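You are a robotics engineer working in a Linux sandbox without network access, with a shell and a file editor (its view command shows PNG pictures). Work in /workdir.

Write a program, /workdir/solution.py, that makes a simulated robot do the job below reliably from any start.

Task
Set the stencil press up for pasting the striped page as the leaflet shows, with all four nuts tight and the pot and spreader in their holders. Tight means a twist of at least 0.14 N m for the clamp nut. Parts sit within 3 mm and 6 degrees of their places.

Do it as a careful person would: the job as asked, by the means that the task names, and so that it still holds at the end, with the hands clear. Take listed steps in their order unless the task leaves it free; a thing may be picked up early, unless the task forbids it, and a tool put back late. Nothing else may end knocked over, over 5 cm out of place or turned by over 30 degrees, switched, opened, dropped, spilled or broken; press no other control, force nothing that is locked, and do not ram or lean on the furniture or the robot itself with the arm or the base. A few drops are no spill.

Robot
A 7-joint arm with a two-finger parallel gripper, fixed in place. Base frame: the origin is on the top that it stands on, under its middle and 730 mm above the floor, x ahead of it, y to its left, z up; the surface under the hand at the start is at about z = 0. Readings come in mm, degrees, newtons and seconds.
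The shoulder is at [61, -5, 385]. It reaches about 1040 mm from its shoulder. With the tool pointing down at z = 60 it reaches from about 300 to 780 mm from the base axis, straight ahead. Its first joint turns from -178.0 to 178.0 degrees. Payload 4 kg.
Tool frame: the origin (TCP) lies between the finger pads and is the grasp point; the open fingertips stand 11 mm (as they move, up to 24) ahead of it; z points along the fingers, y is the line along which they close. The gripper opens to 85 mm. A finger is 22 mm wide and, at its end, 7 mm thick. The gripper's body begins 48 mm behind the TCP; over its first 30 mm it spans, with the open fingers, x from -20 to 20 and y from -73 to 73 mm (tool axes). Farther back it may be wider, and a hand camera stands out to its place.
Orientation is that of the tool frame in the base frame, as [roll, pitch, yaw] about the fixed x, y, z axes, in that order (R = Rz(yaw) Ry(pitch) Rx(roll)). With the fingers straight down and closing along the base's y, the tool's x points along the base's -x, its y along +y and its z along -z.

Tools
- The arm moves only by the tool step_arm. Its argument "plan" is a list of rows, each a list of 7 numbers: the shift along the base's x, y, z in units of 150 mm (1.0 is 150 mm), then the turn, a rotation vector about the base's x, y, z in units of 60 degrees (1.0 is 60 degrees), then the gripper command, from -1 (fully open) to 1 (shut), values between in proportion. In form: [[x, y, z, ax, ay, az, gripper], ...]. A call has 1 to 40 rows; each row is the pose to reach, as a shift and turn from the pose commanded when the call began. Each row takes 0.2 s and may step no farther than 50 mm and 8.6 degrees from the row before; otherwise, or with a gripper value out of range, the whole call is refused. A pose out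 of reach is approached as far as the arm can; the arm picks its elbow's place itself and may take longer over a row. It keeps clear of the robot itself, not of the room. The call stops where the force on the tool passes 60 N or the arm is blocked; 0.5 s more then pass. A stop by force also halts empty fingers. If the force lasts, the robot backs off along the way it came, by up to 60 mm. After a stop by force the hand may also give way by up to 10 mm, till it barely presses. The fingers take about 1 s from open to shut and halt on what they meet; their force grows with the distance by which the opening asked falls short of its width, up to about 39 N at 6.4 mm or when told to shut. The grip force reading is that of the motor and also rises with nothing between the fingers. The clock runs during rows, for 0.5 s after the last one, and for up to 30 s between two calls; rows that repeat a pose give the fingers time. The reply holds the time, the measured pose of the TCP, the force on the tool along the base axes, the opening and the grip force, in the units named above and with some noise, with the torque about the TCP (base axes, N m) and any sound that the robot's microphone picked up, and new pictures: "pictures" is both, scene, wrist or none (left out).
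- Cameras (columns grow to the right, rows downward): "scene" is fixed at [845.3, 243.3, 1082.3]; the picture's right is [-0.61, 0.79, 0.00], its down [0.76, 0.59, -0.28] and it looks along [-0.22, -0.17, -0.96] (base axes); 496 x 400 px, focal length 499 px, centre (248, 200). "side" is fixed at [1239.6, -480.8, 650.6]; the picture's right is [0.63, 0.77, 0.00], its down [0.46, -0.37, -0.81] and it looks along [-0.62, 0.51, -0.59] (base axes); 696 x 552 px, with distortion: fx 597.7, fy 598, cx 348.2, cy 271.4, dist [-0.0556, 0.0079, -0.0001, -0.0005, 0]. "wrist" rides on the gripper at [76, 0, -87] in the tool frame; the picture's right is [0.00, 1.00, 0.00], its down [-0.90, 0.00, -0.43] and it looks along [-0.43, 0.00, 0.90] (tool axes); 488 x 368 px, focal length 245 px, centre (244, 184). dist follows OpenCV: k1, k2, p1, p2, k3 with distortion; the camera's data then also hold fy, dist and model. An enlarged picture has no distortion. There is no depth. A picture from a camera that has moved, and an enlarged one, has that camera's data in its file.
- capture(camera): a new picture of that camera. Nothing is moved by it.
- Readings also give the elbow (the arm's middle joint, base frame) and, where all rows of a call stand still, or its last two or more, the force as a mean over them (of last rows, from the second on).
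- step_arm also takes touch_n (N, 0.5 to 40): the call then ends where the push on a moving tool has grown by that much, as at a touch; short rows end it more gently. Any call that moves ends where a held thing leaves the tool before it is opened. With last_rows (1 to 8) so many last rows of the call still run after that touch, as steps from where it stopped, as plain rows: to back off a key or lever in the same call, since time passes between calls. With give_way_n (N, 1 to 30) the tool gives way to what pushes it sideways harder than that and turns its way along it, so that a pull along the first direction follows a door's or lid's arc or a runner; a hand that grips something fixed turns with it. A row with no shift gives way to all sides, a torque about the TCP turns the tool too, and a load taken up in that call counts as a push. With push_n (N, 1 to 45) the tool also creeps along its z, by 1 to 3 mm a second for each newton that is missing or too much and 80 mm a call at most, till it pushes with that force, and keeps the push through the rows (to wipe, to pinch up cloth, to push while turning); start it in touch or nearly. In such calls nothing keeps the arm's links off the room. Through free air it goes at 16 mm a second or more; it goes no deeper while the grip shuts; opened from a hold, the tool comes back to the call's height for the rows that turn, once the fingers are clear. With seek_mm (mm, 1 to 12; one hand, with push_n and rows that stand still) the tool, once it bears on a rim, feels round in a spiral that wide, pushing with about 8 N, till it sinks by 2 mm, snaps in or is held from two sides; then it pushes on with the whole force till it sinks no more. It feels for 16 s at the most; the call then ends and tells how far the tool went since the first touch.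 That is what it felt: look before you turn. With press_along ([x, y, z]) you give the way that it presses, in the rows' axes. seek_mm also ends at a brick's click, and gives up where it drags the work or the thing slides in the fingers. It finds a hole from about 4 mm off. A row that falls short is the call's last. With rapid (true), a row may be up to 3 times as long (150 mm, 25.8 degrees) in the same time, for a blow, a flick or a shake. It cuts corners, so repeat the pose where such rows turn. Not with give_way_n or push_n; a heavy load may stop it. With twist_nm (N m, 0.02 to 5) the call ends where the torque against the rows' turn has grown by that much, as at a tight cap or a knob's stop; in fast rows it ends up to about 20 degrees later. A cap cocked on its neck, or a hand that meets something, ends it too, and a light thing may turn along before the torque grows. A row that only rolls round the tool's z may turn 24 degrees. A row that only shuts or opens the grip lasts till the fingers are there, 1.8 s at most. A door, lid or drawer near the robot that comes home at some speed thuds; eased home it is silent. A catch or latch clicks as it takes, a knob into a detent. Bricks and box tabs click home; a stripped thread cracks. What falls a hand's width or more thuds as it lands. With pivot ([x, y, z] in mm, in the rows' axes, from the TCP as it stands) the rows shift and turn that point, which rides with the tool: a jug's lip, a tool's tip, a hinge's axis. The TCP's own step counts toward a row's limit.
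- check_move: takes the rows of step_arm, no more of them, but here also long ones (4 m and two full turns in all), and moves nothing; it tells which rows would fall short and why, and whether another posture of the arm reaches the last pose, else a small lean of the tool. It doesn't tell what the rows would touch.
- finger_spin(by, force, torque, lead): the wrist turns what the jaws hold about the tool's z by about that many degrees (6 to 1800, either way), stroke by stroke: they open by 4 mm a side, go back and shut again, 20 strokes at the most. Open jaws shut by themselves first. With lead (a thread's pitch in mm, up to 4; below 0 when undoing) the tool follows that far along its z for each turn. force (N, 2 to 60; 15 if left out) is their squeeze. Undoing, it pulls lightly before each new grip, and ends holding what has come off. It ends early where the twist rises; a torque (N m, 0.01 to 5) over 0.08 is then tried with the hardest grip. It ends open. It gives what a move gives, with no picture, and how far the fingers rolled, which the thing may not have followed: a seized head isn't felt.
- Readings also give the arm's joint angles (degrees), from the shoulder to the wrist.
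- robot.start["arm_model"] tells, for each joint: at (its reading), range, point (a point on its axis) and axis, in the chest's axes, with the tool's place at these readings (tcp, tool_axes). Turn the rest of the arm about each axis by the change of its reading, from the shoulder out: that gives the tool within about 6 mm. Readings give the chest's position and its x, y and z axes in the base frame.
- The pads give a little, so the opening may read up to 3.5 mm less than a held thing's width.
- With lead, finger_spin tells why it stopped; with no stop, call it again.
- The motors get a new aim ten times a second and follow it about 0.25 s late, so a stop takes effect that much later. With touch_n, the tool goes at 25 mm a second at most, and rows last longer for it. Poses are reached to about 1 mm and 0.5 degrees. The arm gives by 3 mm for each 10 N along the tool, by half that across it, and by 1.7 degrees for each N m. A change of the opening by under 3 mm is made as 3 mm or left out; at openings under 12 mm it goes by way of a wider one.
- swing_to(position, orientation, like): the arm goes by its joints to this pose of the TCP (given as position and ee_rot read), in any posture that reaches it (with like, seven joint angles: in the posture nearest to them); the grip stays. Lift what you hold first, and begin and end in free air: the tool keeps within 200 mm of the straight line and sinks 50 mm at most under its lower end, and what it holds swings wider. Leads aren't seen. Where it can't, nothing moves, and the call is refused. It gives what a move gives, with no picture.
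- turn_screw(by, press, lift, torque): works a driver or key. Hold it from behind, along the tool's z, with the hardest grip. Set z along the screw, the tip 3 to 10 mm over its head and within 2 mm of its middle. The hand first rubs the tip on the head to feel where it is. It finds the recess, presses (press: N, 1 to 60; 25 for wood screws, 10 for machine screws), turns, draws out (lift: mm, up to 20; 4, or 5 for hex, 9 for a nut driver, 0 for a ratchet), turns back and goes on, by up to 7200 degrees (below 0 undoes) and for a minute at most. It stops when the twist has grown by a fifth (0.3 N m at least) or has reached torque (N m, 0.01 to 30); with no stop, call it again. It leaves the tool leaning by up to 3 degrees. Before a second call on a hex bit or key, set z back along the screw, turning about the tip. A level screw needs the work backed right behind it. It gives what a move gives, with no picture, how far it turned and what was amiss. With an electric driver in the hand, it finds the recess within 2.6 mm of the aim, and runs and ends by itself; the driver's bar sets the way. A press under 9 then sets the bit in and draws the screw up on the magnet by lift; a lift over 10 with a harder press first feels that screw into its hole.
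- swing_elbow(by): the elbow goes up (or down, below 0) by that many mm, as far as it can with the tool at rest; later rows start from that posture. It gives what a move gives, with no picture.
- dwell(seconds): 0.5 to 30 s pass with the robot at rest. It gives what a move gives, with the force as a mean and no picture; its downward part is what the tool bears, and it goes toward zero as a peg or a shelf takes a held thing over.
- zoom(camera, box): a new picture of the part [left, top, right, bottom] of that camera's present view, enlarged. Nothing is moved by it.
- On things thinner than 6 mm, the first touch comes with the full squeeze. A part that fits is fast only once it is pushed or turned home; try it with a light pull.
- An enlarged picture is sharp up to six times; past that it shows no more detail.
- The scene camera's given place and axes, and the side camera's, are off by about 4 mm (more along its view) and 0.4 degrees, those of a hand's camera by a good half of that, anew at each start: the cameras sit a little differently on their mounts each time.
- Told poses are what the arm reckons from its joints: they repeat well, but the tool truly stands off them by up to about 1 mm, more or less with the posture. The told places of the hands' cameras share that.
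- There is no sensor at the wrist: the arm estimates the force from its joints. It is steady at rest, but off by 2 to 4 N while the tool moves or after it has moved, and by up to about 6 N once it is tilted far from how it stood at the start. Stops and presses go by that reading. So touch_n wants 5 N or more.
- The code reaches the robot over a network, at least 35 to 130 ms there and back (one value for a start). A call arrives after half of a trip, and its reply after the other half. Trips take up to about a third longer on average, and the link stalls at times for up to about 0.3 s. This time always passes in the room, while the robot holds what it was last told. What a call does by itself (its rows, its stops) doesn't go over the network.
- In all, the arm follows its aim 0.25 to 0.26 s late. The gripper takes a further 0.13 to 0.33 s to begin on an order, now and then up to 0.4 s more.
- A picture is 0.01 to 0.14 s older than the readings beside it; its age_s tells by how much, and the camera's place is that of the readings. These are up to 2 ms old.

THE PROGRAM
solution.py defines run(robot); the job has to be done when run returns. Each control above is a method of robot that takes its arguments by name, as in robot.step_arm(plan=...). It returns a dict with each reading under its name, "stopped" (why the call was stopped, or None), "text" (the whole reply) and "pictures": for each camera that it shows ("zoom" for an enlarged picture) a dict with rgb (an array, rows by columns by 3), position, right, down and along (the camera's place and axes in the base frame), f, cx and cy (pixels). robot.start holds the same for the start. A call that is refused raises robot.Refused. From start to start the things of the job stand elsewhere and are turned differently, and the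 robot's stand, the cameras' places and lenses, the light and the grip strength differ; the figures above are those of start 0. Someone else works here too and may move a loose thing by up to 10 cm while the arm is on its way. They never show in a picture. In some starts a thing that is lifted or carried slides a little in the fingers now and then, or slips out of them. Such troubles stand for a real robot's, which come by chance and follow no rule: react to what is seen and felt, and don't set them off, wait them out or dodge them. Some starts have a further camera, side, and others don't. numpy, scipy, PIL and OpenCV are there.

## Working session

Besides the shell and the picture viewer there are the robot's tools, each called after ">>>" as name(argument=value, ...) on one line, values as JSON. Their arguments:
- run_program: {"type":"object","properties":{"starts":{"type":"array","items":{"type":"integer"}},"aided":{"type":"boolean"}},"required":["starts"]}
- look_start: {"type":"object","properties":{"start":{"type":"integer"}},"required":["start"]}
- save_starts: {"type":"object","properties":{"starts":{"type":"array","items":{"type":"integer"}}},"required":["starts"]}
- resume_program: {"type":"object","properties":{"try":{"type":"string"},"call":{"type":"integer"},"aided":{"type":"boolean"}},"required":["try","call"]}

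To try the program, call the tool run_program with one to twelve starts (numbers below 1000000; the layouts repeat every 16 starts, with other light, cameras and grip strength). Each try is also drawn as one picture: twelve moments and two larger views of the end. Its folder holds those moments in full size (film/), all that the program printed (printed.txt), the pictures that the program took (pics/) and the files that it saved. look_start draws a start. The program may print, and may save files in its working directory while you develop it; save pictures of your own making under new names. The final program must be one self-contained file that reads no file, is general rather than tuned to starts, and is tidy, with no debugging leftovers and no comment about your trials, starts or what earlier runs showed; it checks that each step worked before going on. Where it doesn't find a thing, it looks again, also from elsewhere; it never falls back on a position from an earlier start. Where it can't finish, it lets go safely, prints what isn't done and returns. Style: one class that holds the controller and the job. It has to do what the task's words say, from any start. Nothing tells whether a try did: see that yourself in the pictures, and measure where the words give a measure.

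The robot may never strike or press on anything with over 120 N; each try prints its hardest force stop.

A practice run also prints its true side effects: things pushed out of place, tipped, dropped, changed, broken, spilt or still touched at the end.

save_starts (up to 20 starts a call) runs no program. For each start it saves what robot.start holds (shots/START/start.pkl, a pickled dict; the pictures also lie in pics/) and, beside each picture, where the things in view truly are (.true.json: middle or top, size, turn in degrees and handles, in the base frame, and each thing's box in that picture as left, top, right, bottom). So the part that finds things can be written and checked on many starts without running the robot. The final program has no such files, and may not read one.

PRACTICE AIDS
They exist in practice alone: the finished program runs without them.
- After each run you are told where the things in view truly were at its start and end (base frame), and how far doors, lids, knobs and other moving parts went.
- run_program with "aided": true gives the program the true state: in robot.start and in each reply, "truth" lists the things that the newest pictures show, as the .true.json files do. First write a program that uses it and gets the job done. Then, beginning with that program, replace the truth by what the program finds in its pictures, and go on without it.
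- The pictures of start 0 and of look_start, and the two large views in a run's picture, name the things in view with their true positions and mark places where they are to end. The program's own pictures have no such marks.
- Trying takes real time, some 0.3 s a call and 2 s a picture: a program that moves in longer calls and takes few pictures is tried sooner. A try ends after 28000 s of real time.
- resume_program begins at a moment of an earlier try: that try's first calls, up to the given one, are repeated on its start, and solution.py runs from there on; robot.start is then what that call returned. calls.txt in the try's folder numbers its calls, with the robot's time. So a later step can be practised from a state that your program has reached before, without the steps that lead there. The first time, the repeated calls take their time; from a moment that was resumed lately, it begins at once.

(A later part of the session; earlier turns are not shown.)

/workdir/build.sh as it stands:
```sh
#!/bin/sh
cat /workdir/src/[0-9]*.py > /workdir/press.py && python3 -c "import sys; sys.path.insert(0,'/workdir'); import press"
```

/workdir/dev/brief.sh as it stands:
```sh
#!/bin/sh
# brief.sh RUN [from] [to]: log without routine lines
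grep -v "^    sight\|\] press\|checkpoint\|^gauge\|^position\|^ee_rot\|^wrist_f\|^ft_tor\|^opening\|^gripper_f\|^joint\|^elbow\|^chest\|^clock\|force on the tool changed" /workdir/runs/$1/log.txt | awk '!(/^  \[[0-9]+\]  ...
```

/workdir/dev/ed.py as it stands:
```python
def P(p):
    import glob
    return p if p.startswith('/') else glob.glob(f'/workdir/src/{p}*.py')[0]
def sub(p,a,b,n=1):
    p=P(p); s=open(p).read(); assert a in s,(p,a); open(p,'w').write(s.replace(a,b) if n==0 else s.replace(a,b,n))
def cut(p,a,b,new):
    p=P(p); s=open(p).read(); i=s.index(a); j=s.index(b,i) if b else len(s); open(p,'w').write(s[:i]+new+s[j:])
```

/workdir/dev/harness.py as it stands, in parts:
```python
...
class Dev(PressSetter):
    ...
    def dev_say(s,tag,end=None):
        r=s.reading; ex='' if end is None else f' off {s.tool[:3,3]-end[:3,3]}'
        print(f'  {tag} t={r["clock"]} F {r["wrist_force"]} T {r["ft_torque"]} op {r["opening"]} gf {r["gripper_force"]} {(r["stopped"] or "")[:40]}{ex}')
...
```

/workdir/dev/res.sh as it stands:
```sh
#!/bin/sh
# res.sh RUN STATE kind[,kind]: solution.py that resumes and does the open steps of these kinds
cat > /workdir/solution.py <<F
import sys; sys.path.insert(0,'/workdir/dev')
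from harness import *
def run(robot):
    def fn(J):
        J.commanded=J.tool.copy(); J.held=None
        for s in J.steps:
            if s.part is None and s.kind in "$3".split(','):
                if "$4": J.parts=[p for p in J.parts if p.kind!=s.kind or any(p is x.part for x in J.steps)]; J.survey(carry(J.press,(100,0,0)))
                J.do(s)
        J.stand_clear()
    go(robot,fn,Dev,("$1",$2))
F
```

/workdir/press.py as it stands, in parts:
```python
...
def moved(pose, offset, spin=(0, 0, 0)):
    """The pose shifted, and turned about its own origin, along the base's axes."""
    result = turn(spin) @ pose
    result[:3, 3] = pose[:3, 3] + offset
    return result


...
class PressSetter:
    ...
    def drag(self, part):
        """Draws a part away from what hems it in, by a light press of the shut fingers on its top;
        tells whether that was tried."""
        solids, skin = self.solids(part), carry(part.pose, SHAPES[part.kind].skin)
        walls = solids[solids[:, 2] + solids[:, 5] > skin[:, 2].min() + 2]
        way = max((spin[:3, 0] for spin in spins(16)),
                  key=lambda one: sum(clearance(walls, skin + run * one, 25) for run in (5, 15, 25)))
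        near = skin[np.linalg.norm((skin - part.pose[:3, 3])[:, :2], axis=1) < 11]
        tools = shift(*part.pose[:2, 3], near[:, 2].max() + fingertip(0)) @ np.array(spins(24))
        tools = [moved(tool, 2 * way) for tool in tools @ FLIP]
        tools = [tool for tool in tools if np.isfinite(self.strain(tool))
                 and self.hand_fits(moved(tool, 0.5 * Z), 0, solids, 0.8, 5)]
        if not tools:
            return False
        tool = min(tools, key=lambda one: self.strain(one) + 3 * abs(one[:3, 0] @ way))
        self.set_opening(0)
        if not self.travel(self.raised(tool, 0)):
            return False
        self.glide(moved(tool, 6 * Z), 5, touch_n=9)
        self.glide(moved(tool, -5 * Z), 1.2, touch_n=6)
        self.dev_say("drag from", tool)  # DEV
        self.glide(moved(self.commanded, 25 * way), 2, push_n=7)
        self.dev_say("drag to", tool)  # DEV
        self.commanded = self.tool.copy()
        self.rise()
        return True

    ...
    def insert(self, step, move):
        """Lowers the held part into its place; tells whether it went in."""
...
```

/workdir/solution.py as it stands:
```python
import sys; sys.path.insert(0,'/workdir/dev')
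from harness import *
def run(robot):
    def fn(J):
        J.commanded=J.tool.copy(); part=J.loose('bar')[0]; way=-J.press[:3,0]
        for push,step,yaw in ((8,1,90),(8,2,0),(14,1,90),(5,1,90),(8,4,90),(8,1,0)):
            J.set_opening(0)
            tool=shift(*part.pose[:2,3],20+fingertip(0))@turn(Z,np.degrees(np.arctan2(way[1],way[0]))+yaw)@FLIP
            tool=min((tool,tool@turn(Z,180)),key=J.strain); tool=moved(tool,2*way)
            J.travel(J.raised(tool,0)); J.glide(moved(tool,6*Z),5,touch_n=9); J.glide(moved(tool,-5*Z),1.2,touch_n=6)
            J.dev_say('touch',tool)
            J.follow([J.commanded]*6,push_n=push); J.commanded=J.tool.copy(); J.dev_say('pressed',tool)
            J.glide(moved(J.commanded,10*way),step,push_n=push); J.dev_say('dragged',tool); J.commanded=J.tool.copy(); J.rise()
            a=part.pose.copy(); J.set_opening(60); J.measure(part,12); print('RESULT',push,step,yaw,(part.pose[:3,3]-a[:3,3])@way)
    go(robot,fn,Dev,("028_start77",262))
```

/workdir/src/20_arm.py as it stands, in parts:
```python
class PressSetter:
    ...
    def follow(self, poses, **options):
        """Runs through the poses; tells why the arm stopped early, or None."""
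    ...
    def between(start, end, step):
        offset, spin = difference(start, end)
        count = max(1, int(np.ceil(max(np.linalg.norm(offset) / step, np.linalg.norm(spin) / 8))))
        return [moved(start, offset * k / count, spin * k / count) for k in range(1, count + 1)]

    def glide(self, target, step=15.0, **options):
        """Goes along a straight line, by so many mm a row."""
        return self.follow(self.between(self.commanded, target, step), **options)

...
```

```bash
cd /workdir && cut -c1-170 $(ls -d runs/030*)/log.txt | grep -v STOP
```

```text
  touch t=398.4 F [2.3, -1.7, 1.7] T [0.35, 0.22, -0.1] op 0.0 gf 24.1 stopped in row 10: the force on the tool off [ 0.49 -0.19 -0.22]
  pressed t=400.3 F [0.7, -1.2, 11.0] T [0.32, 0.34, -0.09] op 0.0 gf 21.7  off [ 0.99  0.11 -0.32]
  dragged t=402.9 F [-1.4, 2.5, 9.2] T [0.06, 0.24, -0.24] op 0.0 gf 24.3  off [ 7.49 -5.09 -0.62]
  [0] bar 0.90 [-152.65  -19.96   13.98] z[-0.  0.  1.] yaw 178.0
RESULT 8 1 90 2.2688339920215412
  touch t=418.4 F [1.7, -1.9, 1.8] T [0.3, 0.18, 0.08] op 0.0 gf 24.2 stopped in row 10: the force on the tool off [ 0.29  0.22 -0.32]
  pressed t=420.2 F [-0.7, -1.4, 7.3] T [0.26, 0.24, 0.11] op 0.0 gf 24.4  off [ 0.39  0.22 -0.42]
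  dragged t=421.8 F [-3.3, 2.8, 8.1] T [0.16, -0.01, -0.08] op 0.0 gf 24.5  off [ 6.29 -4.48 -0.42]
  [1] bar 0.80 [-152.94  -20.19   13.98] z[-0.  0.  1.] yaw 178.1
RESULT 8 2 0 0.2920971484272232
  touch t=437.7 F [2.6, 0.4, 1.7] T [0.1, 0.25, -0.07] op 0.0 gf 22.6 stopped in row 10: the force on the tool off [ 0.22 -0.04 -0.22]
  pressed t=439.6 F [-0.3, 1.5, 16.8] T [0.06, 0.43, -0.07] op 0.0 gf 22.1  off [ 2.42  0.46 -0.22]
  dragged t=442.2 F [-0.6, 4.8, 10.4] T [-0.15, 0.3, -0.2] op 0.0 gf 19.7  off [ 8.32 -4.04 -0.22]
  [2] bar 0.91 [-157.05  -20.34   13.98] z[-0.  0.  1.] yaw 179.8
RESULT 14 1 90 4.1040600350240615
  touch t=452.9 F [2.2, 0.7, 1.1] T [-0.04, 0.19, 0.0] op 0.0 gf 24.4 stopped in row 9: the force on the tool  off [ 0.5  -0.15 -0.02]
  pressed t=454.7 F [2.0, -0.3, 7.1] T [-0.03, 0.16, 0.0] op 0.0 gf 22.0  off [ 0.6   0.15 -0.12]
  dragged t=457.4 F [0.3, 1.9, 6.0] T [-0.07, 0.07, -0.2] op 0.0 gf 23.8  off [ 7.8  -6.85  0.38]
  [3] bar 0.90 [-157.44  -20.29   13.98] z[-0.  0.  1.] yaw 179.9
RESULT 5 1 90 0.3873626675600241
  touch t=468.3 F [1.6, 0.4, 1.9] T [0.11, 0.06, 0.08] op 0.0 gf 22.1 stopped in row 10: the force on the tool off [ 0.46  0.26 -0.32]
  pressed t=470.1 F [0.6, 0.6, 10.3] T [0.08, 0.21, 0.09] op 0.0 gf 20.6  off [ 1.16  0.16 -0.32]
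  dragged t=471.3 F [-0.3, 2.0, 6.7] T [-0.12, 0.19, -0.12] op 0.0 gf 22.6  off [ 7.26 -6.34 -0.32]
  [4] bar 0.91 [-161.11  -20.62   13.98] z[-0.  0.  1.] yaw -179.8
RESULT 8 4 90 3.678711683193096
  touch t=486.6 F [3.1, -0.9, 3.4] T [0.2, 0.32, 0.0] op 0.0 gf 23.8 stopped in row 10: the force on the tool off [ 0.13 -0.27 -0.12]
  pressed t=488.4 F [1.1, -0.5, 8.0] T [0.17, 0.36, -0.01] op 0.0 gf 19.9  off [ 0.33 -0.27 -0.22]
  dragged t=491.1 F [-2.1, 3.0, 7.6] T [0.15, 0.26, -0.17] op 0.0 gf 23.5  off [ 7.03 -4.87 -0.52]
  [5] bar 0.84 [-161.23  -20.81   13.98] z[-0.  0.  1.] yaw -179.8
RESULT 8 1 0 0.11757561217861252
```

```bash
cd /workdir && cat > tmp/e.py <<'E'
import sys; sys.path.insert(0,'/workdir/dev')
from ed import *
sub('60','''        self.dev_say("drag from", tool)  # DEV
        self.glide(moved(self.commanded, 25 * way), 2, push_n=7)
''','''        self.dev_say("drag from", tool)  # DEV
        self.follow([self.commanded] * 5 + self.between(self.commanded,
                                                        moved(self.commanded, 14 * way), 3.5), push_n=13)
''')
sub('60','''        self.follow([self.commanded] * 5 + self.between(self.commanded,
                                                        moved(self.commanded, 14 * way), 3.5), push_n=13)
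''','''        stroke = [moved(self.commanded, run * way) for run in (0, 0, 0, 0, 0, 3.5, 7, 10.5, 14)]
        self.follow(stroke, push_n=13)
''')
sub('60','by a light press of the shut fingers on its top;','with the shut fingers pressed on its top;')
sub('60','''for run in (5, 15, 25)))''','''for run in (4, 9, 14)))''')
E
python3 tmp/e.py; ./build.sh; dev/res.sh 026_start69 464 spreader 1
```

```text
(no output)
```

>>> resume_program(try="026_start69", call=510)

```text
start 69: the program ran to its end; ended at 1140 s after 258 calls; force stops 0; side effects: none; picture: runs/031_start69/film.png
truly, at the start (base frame, mm): mounted striped page middle [325.0, -275.0, 15.0], turned 45.0 degrees; framed leaf stencil middle [576.0, 187.0, 16.0], turned 45.0 degrees; red register pin middle [208.0, -92.0, 19.0], turned -153.0 degrees; clamp bar middle [81.0, -247.0, 14.0], turned 21.0 degrees; red register pin middle [644.0, 23.0, 19.0], turned 87.0 degrees; clamp bar middle [192.0, -175.0, 14.0], turned -169.0 degrees; sealed paste pot middle [766.0, 1.0, 27.0], turned 144.0 degrees; pink paste spreader middle [637.0, 101.0, 21.0], turned 135.0 degrees; clamp nut middle [398.0, -365.0, 6.0], turned -133.0 degrees; clamp nut middle [255.0, -373.0, 14.0], turned 82.0 degrees; clamp nut middle [205.0, -382.0, 14.0], turned 37.0 degrees; clamp nut middle [273.0, -469.0, 8.0], turned 143.0 degrees; stencil press middle [463.0, -81.0, 28.0], turned 45.0 degrees; pink project board middle [449.0, -67.0, 10.0], turned 45.0 degrees; shut purple tin middle [14.0, -339.0, 11.0], turned 57.0 degrees
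truly, at the end (base frame, mm): mounted striped page middle [438.0, -106.0, 26.0], turned 45.0 degrees; framed leaf stencil middle [451.0, -119.0, 30.0], turned 45.0 degrees; red register pin middle [354.0, -81.0, 23.0], turned -111.0 degrees; clamp bar middle [506.0, -66.0, 31.0], turned 46.0 degrees; red register pin middle [413.0, -22.0, 23.0], turned 87.0 degrees; clamp bar middle [397.0, -173.0, 31.0], turned -135.0 degrees; sealed paste pot middle [504.0, 15.0, 33.0], turned 112.0 degrees; pink paste spreader middle [579.0, 5.0, 14.0], turned -136.0 degrees; clamp nut middle [368.0, -143.0, 49.0], turned 127.0 degrees; clamp nut middle [535.0, -95.0, 49.0], turned 154.0 degrees; clamp nut middle [475.0, -36.0, 49.0], turned 54.0 degrees; clamp nut middle [427.0, -203.0, 49.0], turned 141.0 degrees; stencil press middle [463.0, -82.0, 28.0], turned 45.0 degrees; pink project board middle [449.0, -67.0, 10.0], turned 45.0 degrees
EXC RuntimeError('the spreader could not be placed')
END t 1139.8 {'ANEW': 10, 'slipped': 0, 'leant': 0, 'REFUSED': 0, 'LANDED': 0, 'SWING STOP': 0, 'NOT ARR': 0, 'fell short': 8, 'MOVED': 0, 'gripped': 0, 'sought': 0, 'Stopped': 0, 'Not done': 0} real 419 views 130 done 11
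```

```bash
cd /workdir && dev/brief.sh 031_start69; dev/res.sh 028_start66 799 pot,spreader 1
```

```text
 [1] spreader 0.73 [143.88 -33.38 33.66] z[ 0.03 0.99 -0.17] yaw 178.9
== spreader [ 97. -55.] t=731.4
MOVE spreader t=731.4 cost 12.7 stage True [320. 120. 13.5] z[-0.97 0.26 0. ] yaw -105.1 from tilt 10 post [ 3. 53. 101. 5. 18. -48.] to tilt 0 post [23. 63. 74. -0. 43. 7.] grip [ 2. -0. 21
 [2] spreader 0.91 [146.87 -32.48 15.26] z[ 0.01 1. -0.06] yaw 179.6
 [3] spreader 0.93 [146.61 -33.5 13.66] z[ 0. 1. -0.] yaw 179.8
 [4] spreader 0.93 [146.57 -33.58 13.66] z[ 0. 1. -0.] yaw 179.8
 drag from t=765.6 op 0.0 gf 19.2 touch off [0.47 0.54 0.39]
 STOP fell short [2.4, -8.2, 12.6] [157.33 -30.85 43.94] z[-0. -0.01 -1. ] yaw -45.5
 drag to t=768.0 op 0.0 gf 15.2 off [5.67 7.54 0.39]
 STOP fell short [-0.8, 0.1, -0.4] [157.34 -21.79 79.94] z[-0. 0. -1.] yaw -45.3
 ANEW t 769.5
 [7] spreader 0.61 [139.47 -50.89 39.39] z[-0.01 -0.95 -0.33] yaw 0.3
 [14] spreader 0.50 [146.32 -32.4 14.74] z[ 0.07 1. -0.03] yaw 175.1
 [16] spreader 0.83 [151.98 -35.82 22.21] z[-0.01 1. -0.06] yaw 179.2
MOVE spreader t=783.7 cost 13.5 stage True [320. 120. 13.5] z[-0.97 0.26 0. ] yaw -105.1 from tilt 23 post [ 8. 71. 59. 16. 69. -47.] to tilt 5 post [23. 66. 66. 1. 53. 7.] grip [ 1.99 -0. 2
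 [17] spreader 0.88 [149.32 -31.97 14.09] z[ 0. 1. -0.01] yaw 179.8
 [18] spreader 0.93 [149.68 -33.53 14.8 ] z[0.01 1. 0.02] yaw -179.7
 [19] spreader 0.92 [149.54 -33.78 15.08] z[0.01 1. 0.03] yaw -179.3
 drag from t=815.7 op 0.0 gf 19.8 touch off [ 0.22 0.57 -1.32]
 drag to t=818.1 op 0.0 gf 20.1 off [13.72 12.27 -1.82]
 STOP fell short [0.9, -2.1, -1.1] [165.61 -33.89 83.04] z[-0. 0. -1.] yaw -90.1
 ANEW t 819.6
 [22] spreader 0.55 [ 79.77 -105.89 34.31] z[1. 0.05 0.08] yaw 100.3
 [24] spreader 0.59 [146.34 -32.45 35.73] z[-0. 0.82 0.58] yaw -171.2
 [29] spreader 0.65 [142.22 -32.46 13.66] z[ 0.09 1. -0. ] yaw 174.6
 [30] spreader 0.93 [146.56 -33.68 13.66] z[ 0.01 1. -0. ] yaw 179.6
 [31] spreader 0.93 [146.45 -33.69 13.66] z[ 0.01 1. -0. ] yaw 179.6
 drag from t=858.7 op 0.0 gf 15.4 touch off [0.48 0.21 0.49]
 STOP fell short [1.7, -7.5, 11.5] [157.97 -29.93 44.04] z[-0. -0.02 -1. ] yaw -45.1
 drag to t=861.1 op 0.0 gf 18.9 off [5.48 8.81 0.49]
 STOP fell short [-0.7, -1.1, -1.9] [157.91 -22.92 80.24] z[-0. -0. -1.] yaw -45.0
 ANEW t 862.5
 [34] spreader 0.60 [138.22 -50.36 25.29] z[-0.01 -0.98 -0.22] yaw -2.0
 [41] spreader 0.54 [146.16 -32.43 14.75] z[ 0.1 0.99 -0.03] yaw 173.9
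 [43] spreader 0.73 [149.51 -31.46 13.66] z[ 0. 1. -0.] yaw 179.8
 [44] spreader 0.93 [149.97 -33.01 14.07] z[ 0.01 1. -0. ] yaw 179.2
 [45] spreader 0.93 [149.9 -33.1 14.3] z[0.01 1. 0.01] yaw 179.7
 drag from t=905.7 op 0.0 gf 20.2 touch off [ 0.24 0.13 -0.27]
 STOP fell short [-1.5, -1.4, 0.5] [166.24 -32.84 33.24] z[-0. -0. -1.] yaw -90.0
 drag to t=908.1 op 0.0 gf 20.4 off [ 9.94 10.33 -11.17]
 ANEW t 909.8
 [47] spreader 0.66 [147.65 -36.02 32.72] z[ 0.01 1. -0.07] yaw -179.7
 [49] spreader 0.59 [ 79.64 -105.97 34.18] z[1. 0.03 0.01] yaw 92.4
 [53] spreader 0.50 [148.82 61.59 13.65] z[-0.01 -1. 0. ] yaw -0.7
 [55] spreader 0.60 [142.81 -32.93 13.66] z[ 0.12 0.99 -0. ] yaw 173.3
 [58] spreader 0.79 [150.23 -35.53 22.83] z[-0.02 1. -0.08] yaw -179.8
MOVE spreader t=926.0 cost 12.9 stage True [320. 120. 13.5] z[-0.97 0.26 0. ] yaw -105.1 from tilt 11 post [ 4. 62. 76. 8. 50. -47.] to tilt 5 post [23. 66. 66. 1. 53. 7.] grip [ 1.99 -0. 21
 [59] spreader 0.93 [148.68 -35.59 20.51] z[-0. 1. -0.06] yaw 179.6
MOVE spreader t=935.6 cost 15.7 stage True [320. 120. 13.5] z[-0.97 0.26 0. ] yaw -105.1 from tilt 9 post [ 3. 61. 77. 6. 49. -47.] to tilt 5 post [23. 66. 66. 1. 53. 7.] grip [ 1.99 -0. 23.
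 [60] spreader 0.88 [147.48 -30.78 13.66] z[ 0.01 1. -0. ] yaw 179.6
 [61] spreader 0.93 [147.55 -33.71 13.66] z[ 0.01 1. -0. ] yaw 179.5
 drag from t=961.6 op 0.0 gf 20.5 touch off [0.47 0.43 0.49]
 STOP fell short [-0.2, -2.0, -1.8] [163.69 -33.68 37.34] z[-0. -0. -1.] yaw -90.0
 drag to t=964.0 op 0.0 gf 19.9 off [ 9.97 10.03 -6.21]
 ANEW t 965.7
 [63] spreader 0.53 [ 80.11 104. 28.25] z[ 1. -0.02 -0.04] yaw 91.3
 [64] spreader 0.61 [ 79.28 -106.4 30.64] z[1. 0.03 0.01] yaw 92.5
 [71] spreader 0.73 [ 78.26 -109.42 22.01] z[ 1. -0.02 0.03] yaw 88.2
 ANEW t 988.5
 [74] spreader 0.56 [ 73.19 -109.07 38.45] z[0.98 0.02 0.18] yaw 69.7
 [77] spreader 0.50 [137.6 -50.96 36.27] z[-0.02 -0.96 -0.27] yaw 0.8
 [82] spreader 0.73 [ 77.79 -109.45 21.66] z[ 1. -0.02 0.02] yaw 88.1
 [83] spreader 0.50 [ 74.56 -103.97 23.25] z[ 0.98 -0. 0.21] yaw 86.3
 ANEW t 1007.7
 [85] spreader 0.58 [ 74.15 -109.22 35.33] z[1. 0. 0.09] yaw 83.1
 [86] spreader 0.55 [ -65.74 -103.85 29.33] z[-1. -0. 0.04] yaw -90.0
 [93] spreader 0.75 [ 78.6 -111.7 28.48] z[ 1. -0.01 0.03] yaw 88.4
MOVE spreader t=1019.8 cost 9.5 stage False from tilt 40 post [ 8. 74. 58. 42. 63. -107.] to tilt 50 post [ 22. 63. 121. 46. -22. 112.] grip [-2.47 -0. 26.38]
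 [94] spreader 0.55 [ 79.42 -109.18 28.91] z[ 0.99 0. -0.11] yaw 94.7
 ANEW t 1035.0
 [98] spreader 0.57 [-71.53 -97.82 43.17] z[-0.95 0.01 -0.32] yaw -90.1
 [102] spreader 0.57 [138.83 -47.04 23.66] z[ 0.01 -1. -0.02] yaw 1.8
 [104] spreader 0.71 [ -70.92 -109.6 22.79] z[-0.99 -0.05 0.11] yaw -83.9
 ANEW t 1058.9
 [108] spreader 0.59 [ -73.43 -104.86 31.03] z[-0.99 0.01 0.16] yaw -89.0
 [115] spreader 0.75 [ -68.3 -111.91 28.97] z[-0.96 -0.1 0.25] yaw -75.1
MOVE spreader t=1069.5 cost 9.3 stage False from tilt 40 post [-47. 67. 79. -38. 51. 111.] to tilt 50 post [ 22. 63. 121. 46. -23. 112.] grip [-2.47 -0. 24.38]
 [116] spreader 0.66 [-71.99 -97.09 30.84] z[-1. -0.01 0.08] yaw -85.8
MOVE spreader t=1091.8 cost 9.9 stage False from tilt 56 post [-48. 82. 53. -51. 77. 82.] to tilt 40 post [19. 60. 98. 41. 21. 94.] grip [-2.71 0. 26.62]
 [117] spreader 0.59 [-66.44 -95.83 22.37] z[-1. -0.04 0.08] yaw -84.5
 [118] spreader 0.73 [-65.35 -95.93 25.86] z[-0.96 0.01 0.27] yaw -69.7
 [119] spreader 0.73 [-64.72 -96.05 28.17] z[-0.96 0. 0.27] yaw -67.6
 drag from t=1120.8 op 0.0 gf 19.7 off [ 0.01 -0.16 -4.7 ]
 STOP fell short [-1.8, -0.3, -1.5] [ -64.84 -111.75 40.97] z[-0. -0. -1.] yaw 0.0
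 drag to t=1123.3 op 0.0 gf 19.1 off [ 9.61 -9.76 -20.1 ]
 ANEW t 1124.8
 [122] spreader 0.58 [ -71.69 -105.1 34.98] z[-0.98 -0.02 0.22] yaw -60.4
 [127] spreader 0.56 [ -1.4 -96.01 37.02] z[-0.97 -0. 0.24] yaw -108.7
 [129] spreader 0.76 [ -67.3 -112.11 30.09] z[-0.96 -0.11 0.27] yaw -73.4
Traceback (most recent call last):
 File "/workdir/dev/harness.py", line 86, in go
 try: (fn or cls.run)(J)
 ~~~~~~~~~~~~~~~^^^
 File "solution.py", line 9, in fn
 J.do(s)
 ~~~~^^^
 File "/workdir/dev/harness.py", line 65, in do
 File "/workdir/press.py", line 1939, in do
 raise RuntimeError(f"the {step.kind} could not be placed")
RuntimeError: the spreader could not be placed
```

>>> resume_program(try="028_start66", call=799)

```text
start 66: the program ran to its end; ended at 1360 s after 166 calls; force stops 0; side effects: none; picture: runs/032_start66/film.png
truly, at the start (base frame, mm): mounted striped page middle [395.0, -204.0, 15.0], turned 45.0 degrees; framed leaf stencil middle [647.0, 258.0, 16.0], turned 45.0 degrees; red register pin middle [515.0, 203.0, 19.0], turned -110.0 degrees; clamp bar middle [191.0, -246.0, 10.0], turned 45.0 degrees; red register pin middle [442.0, 79.0, 19.0], turned 137.0 degrees; clamp bar middle [262.0, -71.0, 14.0], turned 135.0 degrees; sealed paste pot middle [745.0, 76.0, 30.0], turned -21.0 degrees; pink paste spreader middle [708.0, 172.0, 21.0], turned 135.0 degrees; clamp nut middle [303.0, -99.0, 14.0], turned -113.0 degrees; clamp nut middle [306.0, -325.0, 14.0], turned 86.0 degrees; clamp nut middle [317.0, 16.0, 14.0], turned 151.0 degrees; clamp nut middle [198.0, -168.0, 14.0], turned -22.0 degrees; shut purple tin middle [85.0, -269.0, 11.0], turned 57.0 degrees; shut orange tin middle [0.0, -272.0, 11.0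], turned 25.0 degrees
truly, at the end (base frame, mm): mounted striped page middle [509.0, -35.0, 26.0], turned 45.0 degrees; framed leaf stencil middle [523.0, -48.0, 30.0], turned 45.0 degrees; red register pin middle [484.0, 50.0, 23.0], turned -107.0 degrees; clamp bar middle [577.0, 5.0, 31.0], turned 45.0 degrees; red register pin middle [425.0, -10.0, 23.0], turned -77.0 degrees; clamp bar middle [470.0, -102.0, 31.0], turned -135.0 degrees; sealed paste pot middle [575.0, 86.0, 33.0], turned 56.0 degrees; pink paste spreader middle [642.0, 19.0, 63.0], turned 45.0 degrees; clamp nut middle [606.0, -24.0, 49.0], turned -120.0 degrees; clamp nut middle [439.0, -72.0, 49.0], turned 88.0 degrees; clamp nut middle [498.0, -132.0, 49.0], turned -110.0 degrees; clamp nut middle [546.0, 35.0, 49.0], turned 7.0 degrees; stencil press middle [534.0, -11.0, 28.0], turned 45.0 degrees; pink project board middle [520.0, 4.0, 10.0], turned 45.0 degrees; press leaflet middle [288.0, 229.0, 133.0], turned 40.0 degrees
END t 1360.2 {'ANEW': 1, 'slipped': 0, 'leant': 0, 'REFUSED': 0, 'LANDED': 0, 'SWING STOP': 0, 'NOT ARR': 0, 'fell short': 0, 'MOVED': 0, 'gripped': 4, 'sought': 1, 'Stopped': 0, 'Not done': 0} real 346 views 40 done 12
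```

```bash
cd /workdir && dev/brief.sh 032_start66 1 70
```

```text
 [12] pot 0.82 [196.6 -6.98 39.41] z[ 0.36 -0. -0.93] yaw -62.4
== pot [97. 40.] t=1089.5
MOVE pot t=1089.5 cost 14.3 stage True [-340. -20. 34.] z[ 0.71 -0.71 -0. ] yaw -157.6 from tilt 33 post [26. 80. 38. 39. 69. 63.] to tilt 42 post [-82. 62. 125. -42. 1. 79.] grip [-3.83 -0.
 [13] pot 0.86 [197.39 -5.34 38.54] z[ 0.35 -0. -0.94] yaw -62.1
MOVE pot t=1104.1 cost 14.6 stage True [-340. -20. 34.] z[ 0.71 -0.71 -0. ] yaw -157.6 from tilt 33 post [26. 81. 37. 40. 70. 64.] to tilt 42 post [-82. 62. 125. -42. 1. 79.] grip [-3.83 -0.
 [14] pot 0.90 [196.61 -6.07 38.42] z[ 0.35 -0. -0.94] yaw -64.3
 gripped t=1118.0 op 52.1 gf 27.4 
 [15] pot 0.80 [-339.4 -20.65 90.1 ] z[ 0.71 -0.71 -0.01] yaw 47.0 inhand d [ 0.39 -0.19 0.16] [-0.14 -0.59 0.15]
 put down t=1138.9 op 52.1 gf 27.1 touch 
 [16] pot 0.93 [-338.33 -19.26 33.98] z[ 0.71 -0.71 -0.01] yaw 46.3
MOVE pot t=1141.8 cost 6.0 stage False from tilt 40 post [-30. 66. 85. 22. 63. 36.] to tilt 50 post [ 38. 68. 93. 51. 21. -89.] grip [-3.83 -0. 16.91]
 [17] pot 0.94 [-339.21 -18.74 33.97] z[ 0.7 -0.71 -0. ] yaw 44.5
MOVE pot t=1153.6 cost 5.5 stage False from tilt 50 post [-29. 73. 75. 28. 74. 37.] to tilt 40 post [ -9. 59. 119. -32. -22. 54.] grip [-3.21 -0. 16.53]
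 [18] pot 0.91 [-338.88 -19.09 34.26] z[ 0.7 -0.71 0. ] yaw 44.2
 gripped t=1161.7 op 51.7 gf 28.0 
 [19] pot 0.85 [96.88 40.54 85.95] z[0.01 0.01 1. ] yaw 0.2 inhand d [ 0.17 -0.32 -0.03] [-0.27 -0.3 -0.23]
 [20] pot 0.82 [97.5 39.25 48.64] z[-0. 0.01 1. ] yaw 0.2 inhand d [ 0.06 -0.01 -0.12] [-0. 0.04 -0. ]
 lined up t=1180.2 op 51.7 gf 27.2 off [ 0.14 0.28 11.94]
 lowered t=1183.7 op 51.7 gf 27.1 touch off [-0.36 -0.12 0.74]
 [21] pot 0.91 [97.34 39.32 33.88] z[-0. 0. 1.] yaw 0.0
 [23] spreader 0.91 [249.71 3.89 28.72] z[ 0.98 -0. 0.18] yaw 84.4
== spreader [ 97. -55.] t=1197.5
MOVE spreader t=1197.5 cost 16.9 stage True [-260. -80. 13.5] z[-0.97 0.26 0. ] yaw -105.1 from tilt 32 post [ 25. 62. 87. 21. 5. -156.] to tilt 5 post [-33. 53. 108. 5. 22. 63.] grip [ 1.99
 [24] spreader 0.88 [250.06 5.86 25.8 ] z[ 0.99 -0.02 0.13] yaw 85.2
MOVE spreader t=1214.1 cost 16.2 stage True [-260. -80. 13.5] z[ 0.71 0.71 -0. ] yaw 134.9 from tilt 29 post [ 25. 63. 83. 21. 12. -155.] to tilt 5 post [-39. 53. 107. -4. 23. -52.] grip [ 1
 [25] spreader 0.85 [249.41 6.74 26.27] z[ 0.99 -0.02 0.14] yaw 84.7
 gripped t=1226.5 op 0.0 gf 22.4 
 ANEW t 1229.8
 [27] spreader 0.92 [254.42 5.41 27.06] z[ 0.99 -0. 0.16] yaw 80.9
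MOVE spreader t=1241.9 cost 16.5 stage True [-260. -80. 13.5] z[-0.71 -0.71 0. ] yaw -45.1 from tilt 0 post [15. 72. 47. 0. 60. 46.] to tilt 0 post [-36. 52. 110. 0. 18. -54.] grip [-2. -0. 
 [28] spreader 0.86 [256.62 7.23 28.1 ] z[ 0.98 -0. 0.18] yaw 79.5
MOVE spreader t=1255.5 cost 22.6 stage True [-260. -80. 13.5] z[ 0.97 -0.26 -0. ] yaw 74.9 from tilt 45 post [35. 81. 46. 52. 47. 21.] to tilt 20 post [-23. 57. 98. 17. 36. 57.] grip [-1.88 
 [29] spreader 0.89 [260.28 10.36 29.11] z[0.98 0.02 0.21] yaw 76.3
MOVE spreader t=1266.4 cost 30.9 stage True [-260. -80. 13.5] z[ 0.97 -0.26 -0. ] yaw 74.9 from tilt 50 post [38. 82. 47. 57. 42. 19.] to tilt 20 post [-23. 57. 98. 17. 36. 57.] grip [-1.88 
 [30] spreader 0.90 [254.38 5.12 20.22] z[0.98 0.02 0.2 ] yaw 80.0
MOVE spreader t=1275.5 cost 22.2 stage False from tilt 20 post [24. 84. 23. 25. 77. 31.] to tilt 65 post [ 18. 74. 124. 40. -69. -40.] grip [-9.81 0. 24.94]
 [31] spreader 0.89 [254. 5.67 19.61] z[0.98 0.01 0.21] yaw 78.6
MOVE spreader t=1282.2 cost 22.5 stage False from tilt 19 post [24. 83. 25. 24. 76. 30.] to tilt 65 post [ 18. 74. 124. 41. -69. -40.] grip [-9.81 -0. 25.94]
 [32] spreader 0.88 [254.75 6.07 21.28] z[0.98 0. 0.18] yaw 80.0
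 gripped t=1291.6 op 12.0 gf 28.1 
 [33] spreader 0.85 [ 98. -57.16 99.63] z[ 0.01 -0.02 1. ] yaw 178.5 inhand d [-2.66 -0.02 3.3 ] [-1.56 -1.56 0.51]
 [35] spreader 0.79 [ 97.28 -55.6 81.93] z[0. 0. 1.] yaw -178.6 inhand d [0.12 0.02 0.1 ] [ 1.13 -0.02 -0.52]
 lined up t=1311.7 op 12.0 gf 28.2 off [-0.19 0.51 28.55]
 lowered t=1313.7 op 12.0 gf 28.1 touch off [ 0.11 0.41 25.85]
 STOP stopped in row 2: it sank and bears again, or is held from two sides; the commanded pose is now the measured one [-1.2, -0.8, 4.6] [ 86.28 -39.01 71.66] z[ 0.47 -0.79 -0.39] yaw -61.3
mean force: [-1.69, -0.85, 10.28]
the tool went since the first touch: [2.3, -2.4, -27.4]
stopped in row 2: it sank and bears again, or is held from two sides; the commanded pose is now the measured one
 sought t=1322.4 op 12.0 gf 28.0 stopped in row 2: it sank and bears agai off [ 2.61 -1.79 -1.75]
 pinched t=1345.0 op 2.1 gf 21.5 
 [39] spreader 0.89 [ 97.08 -56.68 51.41] z[ 0. -0. 1.] yaw 178.7
```

```bash
cd /workdir; python3 dev/harness.py 031_start69 1,16,71,93,104,115,118,129 4 480
```

```text
(no output)
```

View /workdir/tmp/v.png

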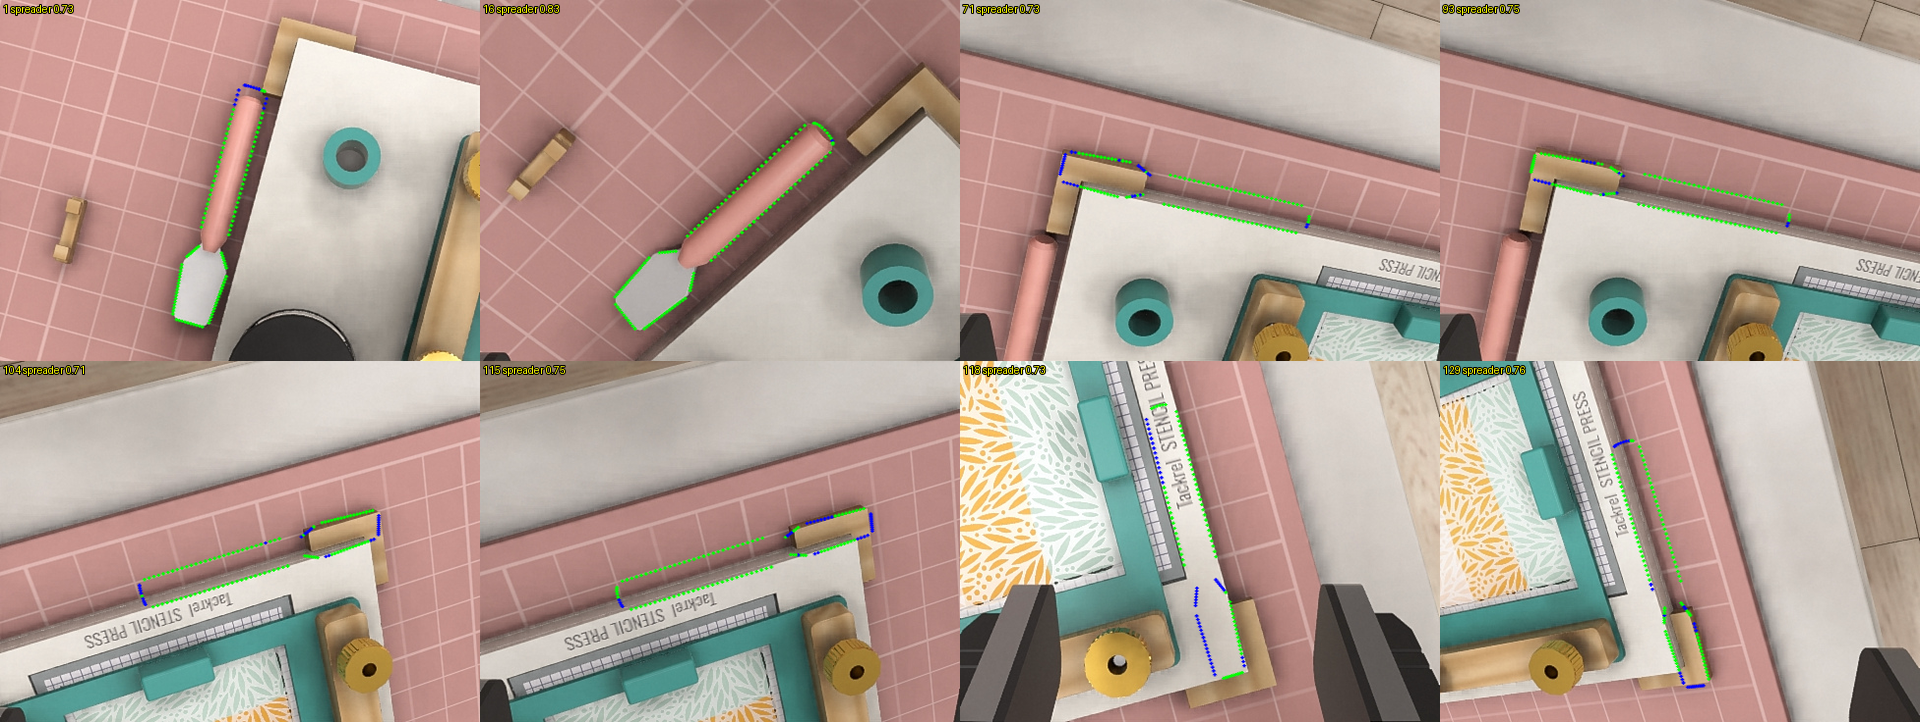

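```bash
cd /workdir; ls; wc -l src/*; cat build.sh final.sh
```

```text
__pycache__
build.sh
dev
fallback_027.py
final.py
final.sh
pics
press.py
runs
shots
solution.py
src
src_ctx4
src_ctx5
src_ctx6
src_ctx7
start0
tmp
  366 src/10_head.py
  108 src/15_looks.py
  115 src/17_grips.py
  250 src/20_arm.py
  229 src/30_vision.py
  339 src/40_find.py
  132 src/50_plan.py
  428 src/60_job.py
 1967 total
#!/bin/sh
cat /workdir/src/[0-9]*.py > /workdir/press.py && python3 -c "import sys; sys.path.insert(0,'/workdir'); import press"
#!/bin/sh
# builds the self-contained program
cd /workdir && ./build.sh && grep -v '# DEV$' press.py > final.py && python3 dev/lint.py final.py
```

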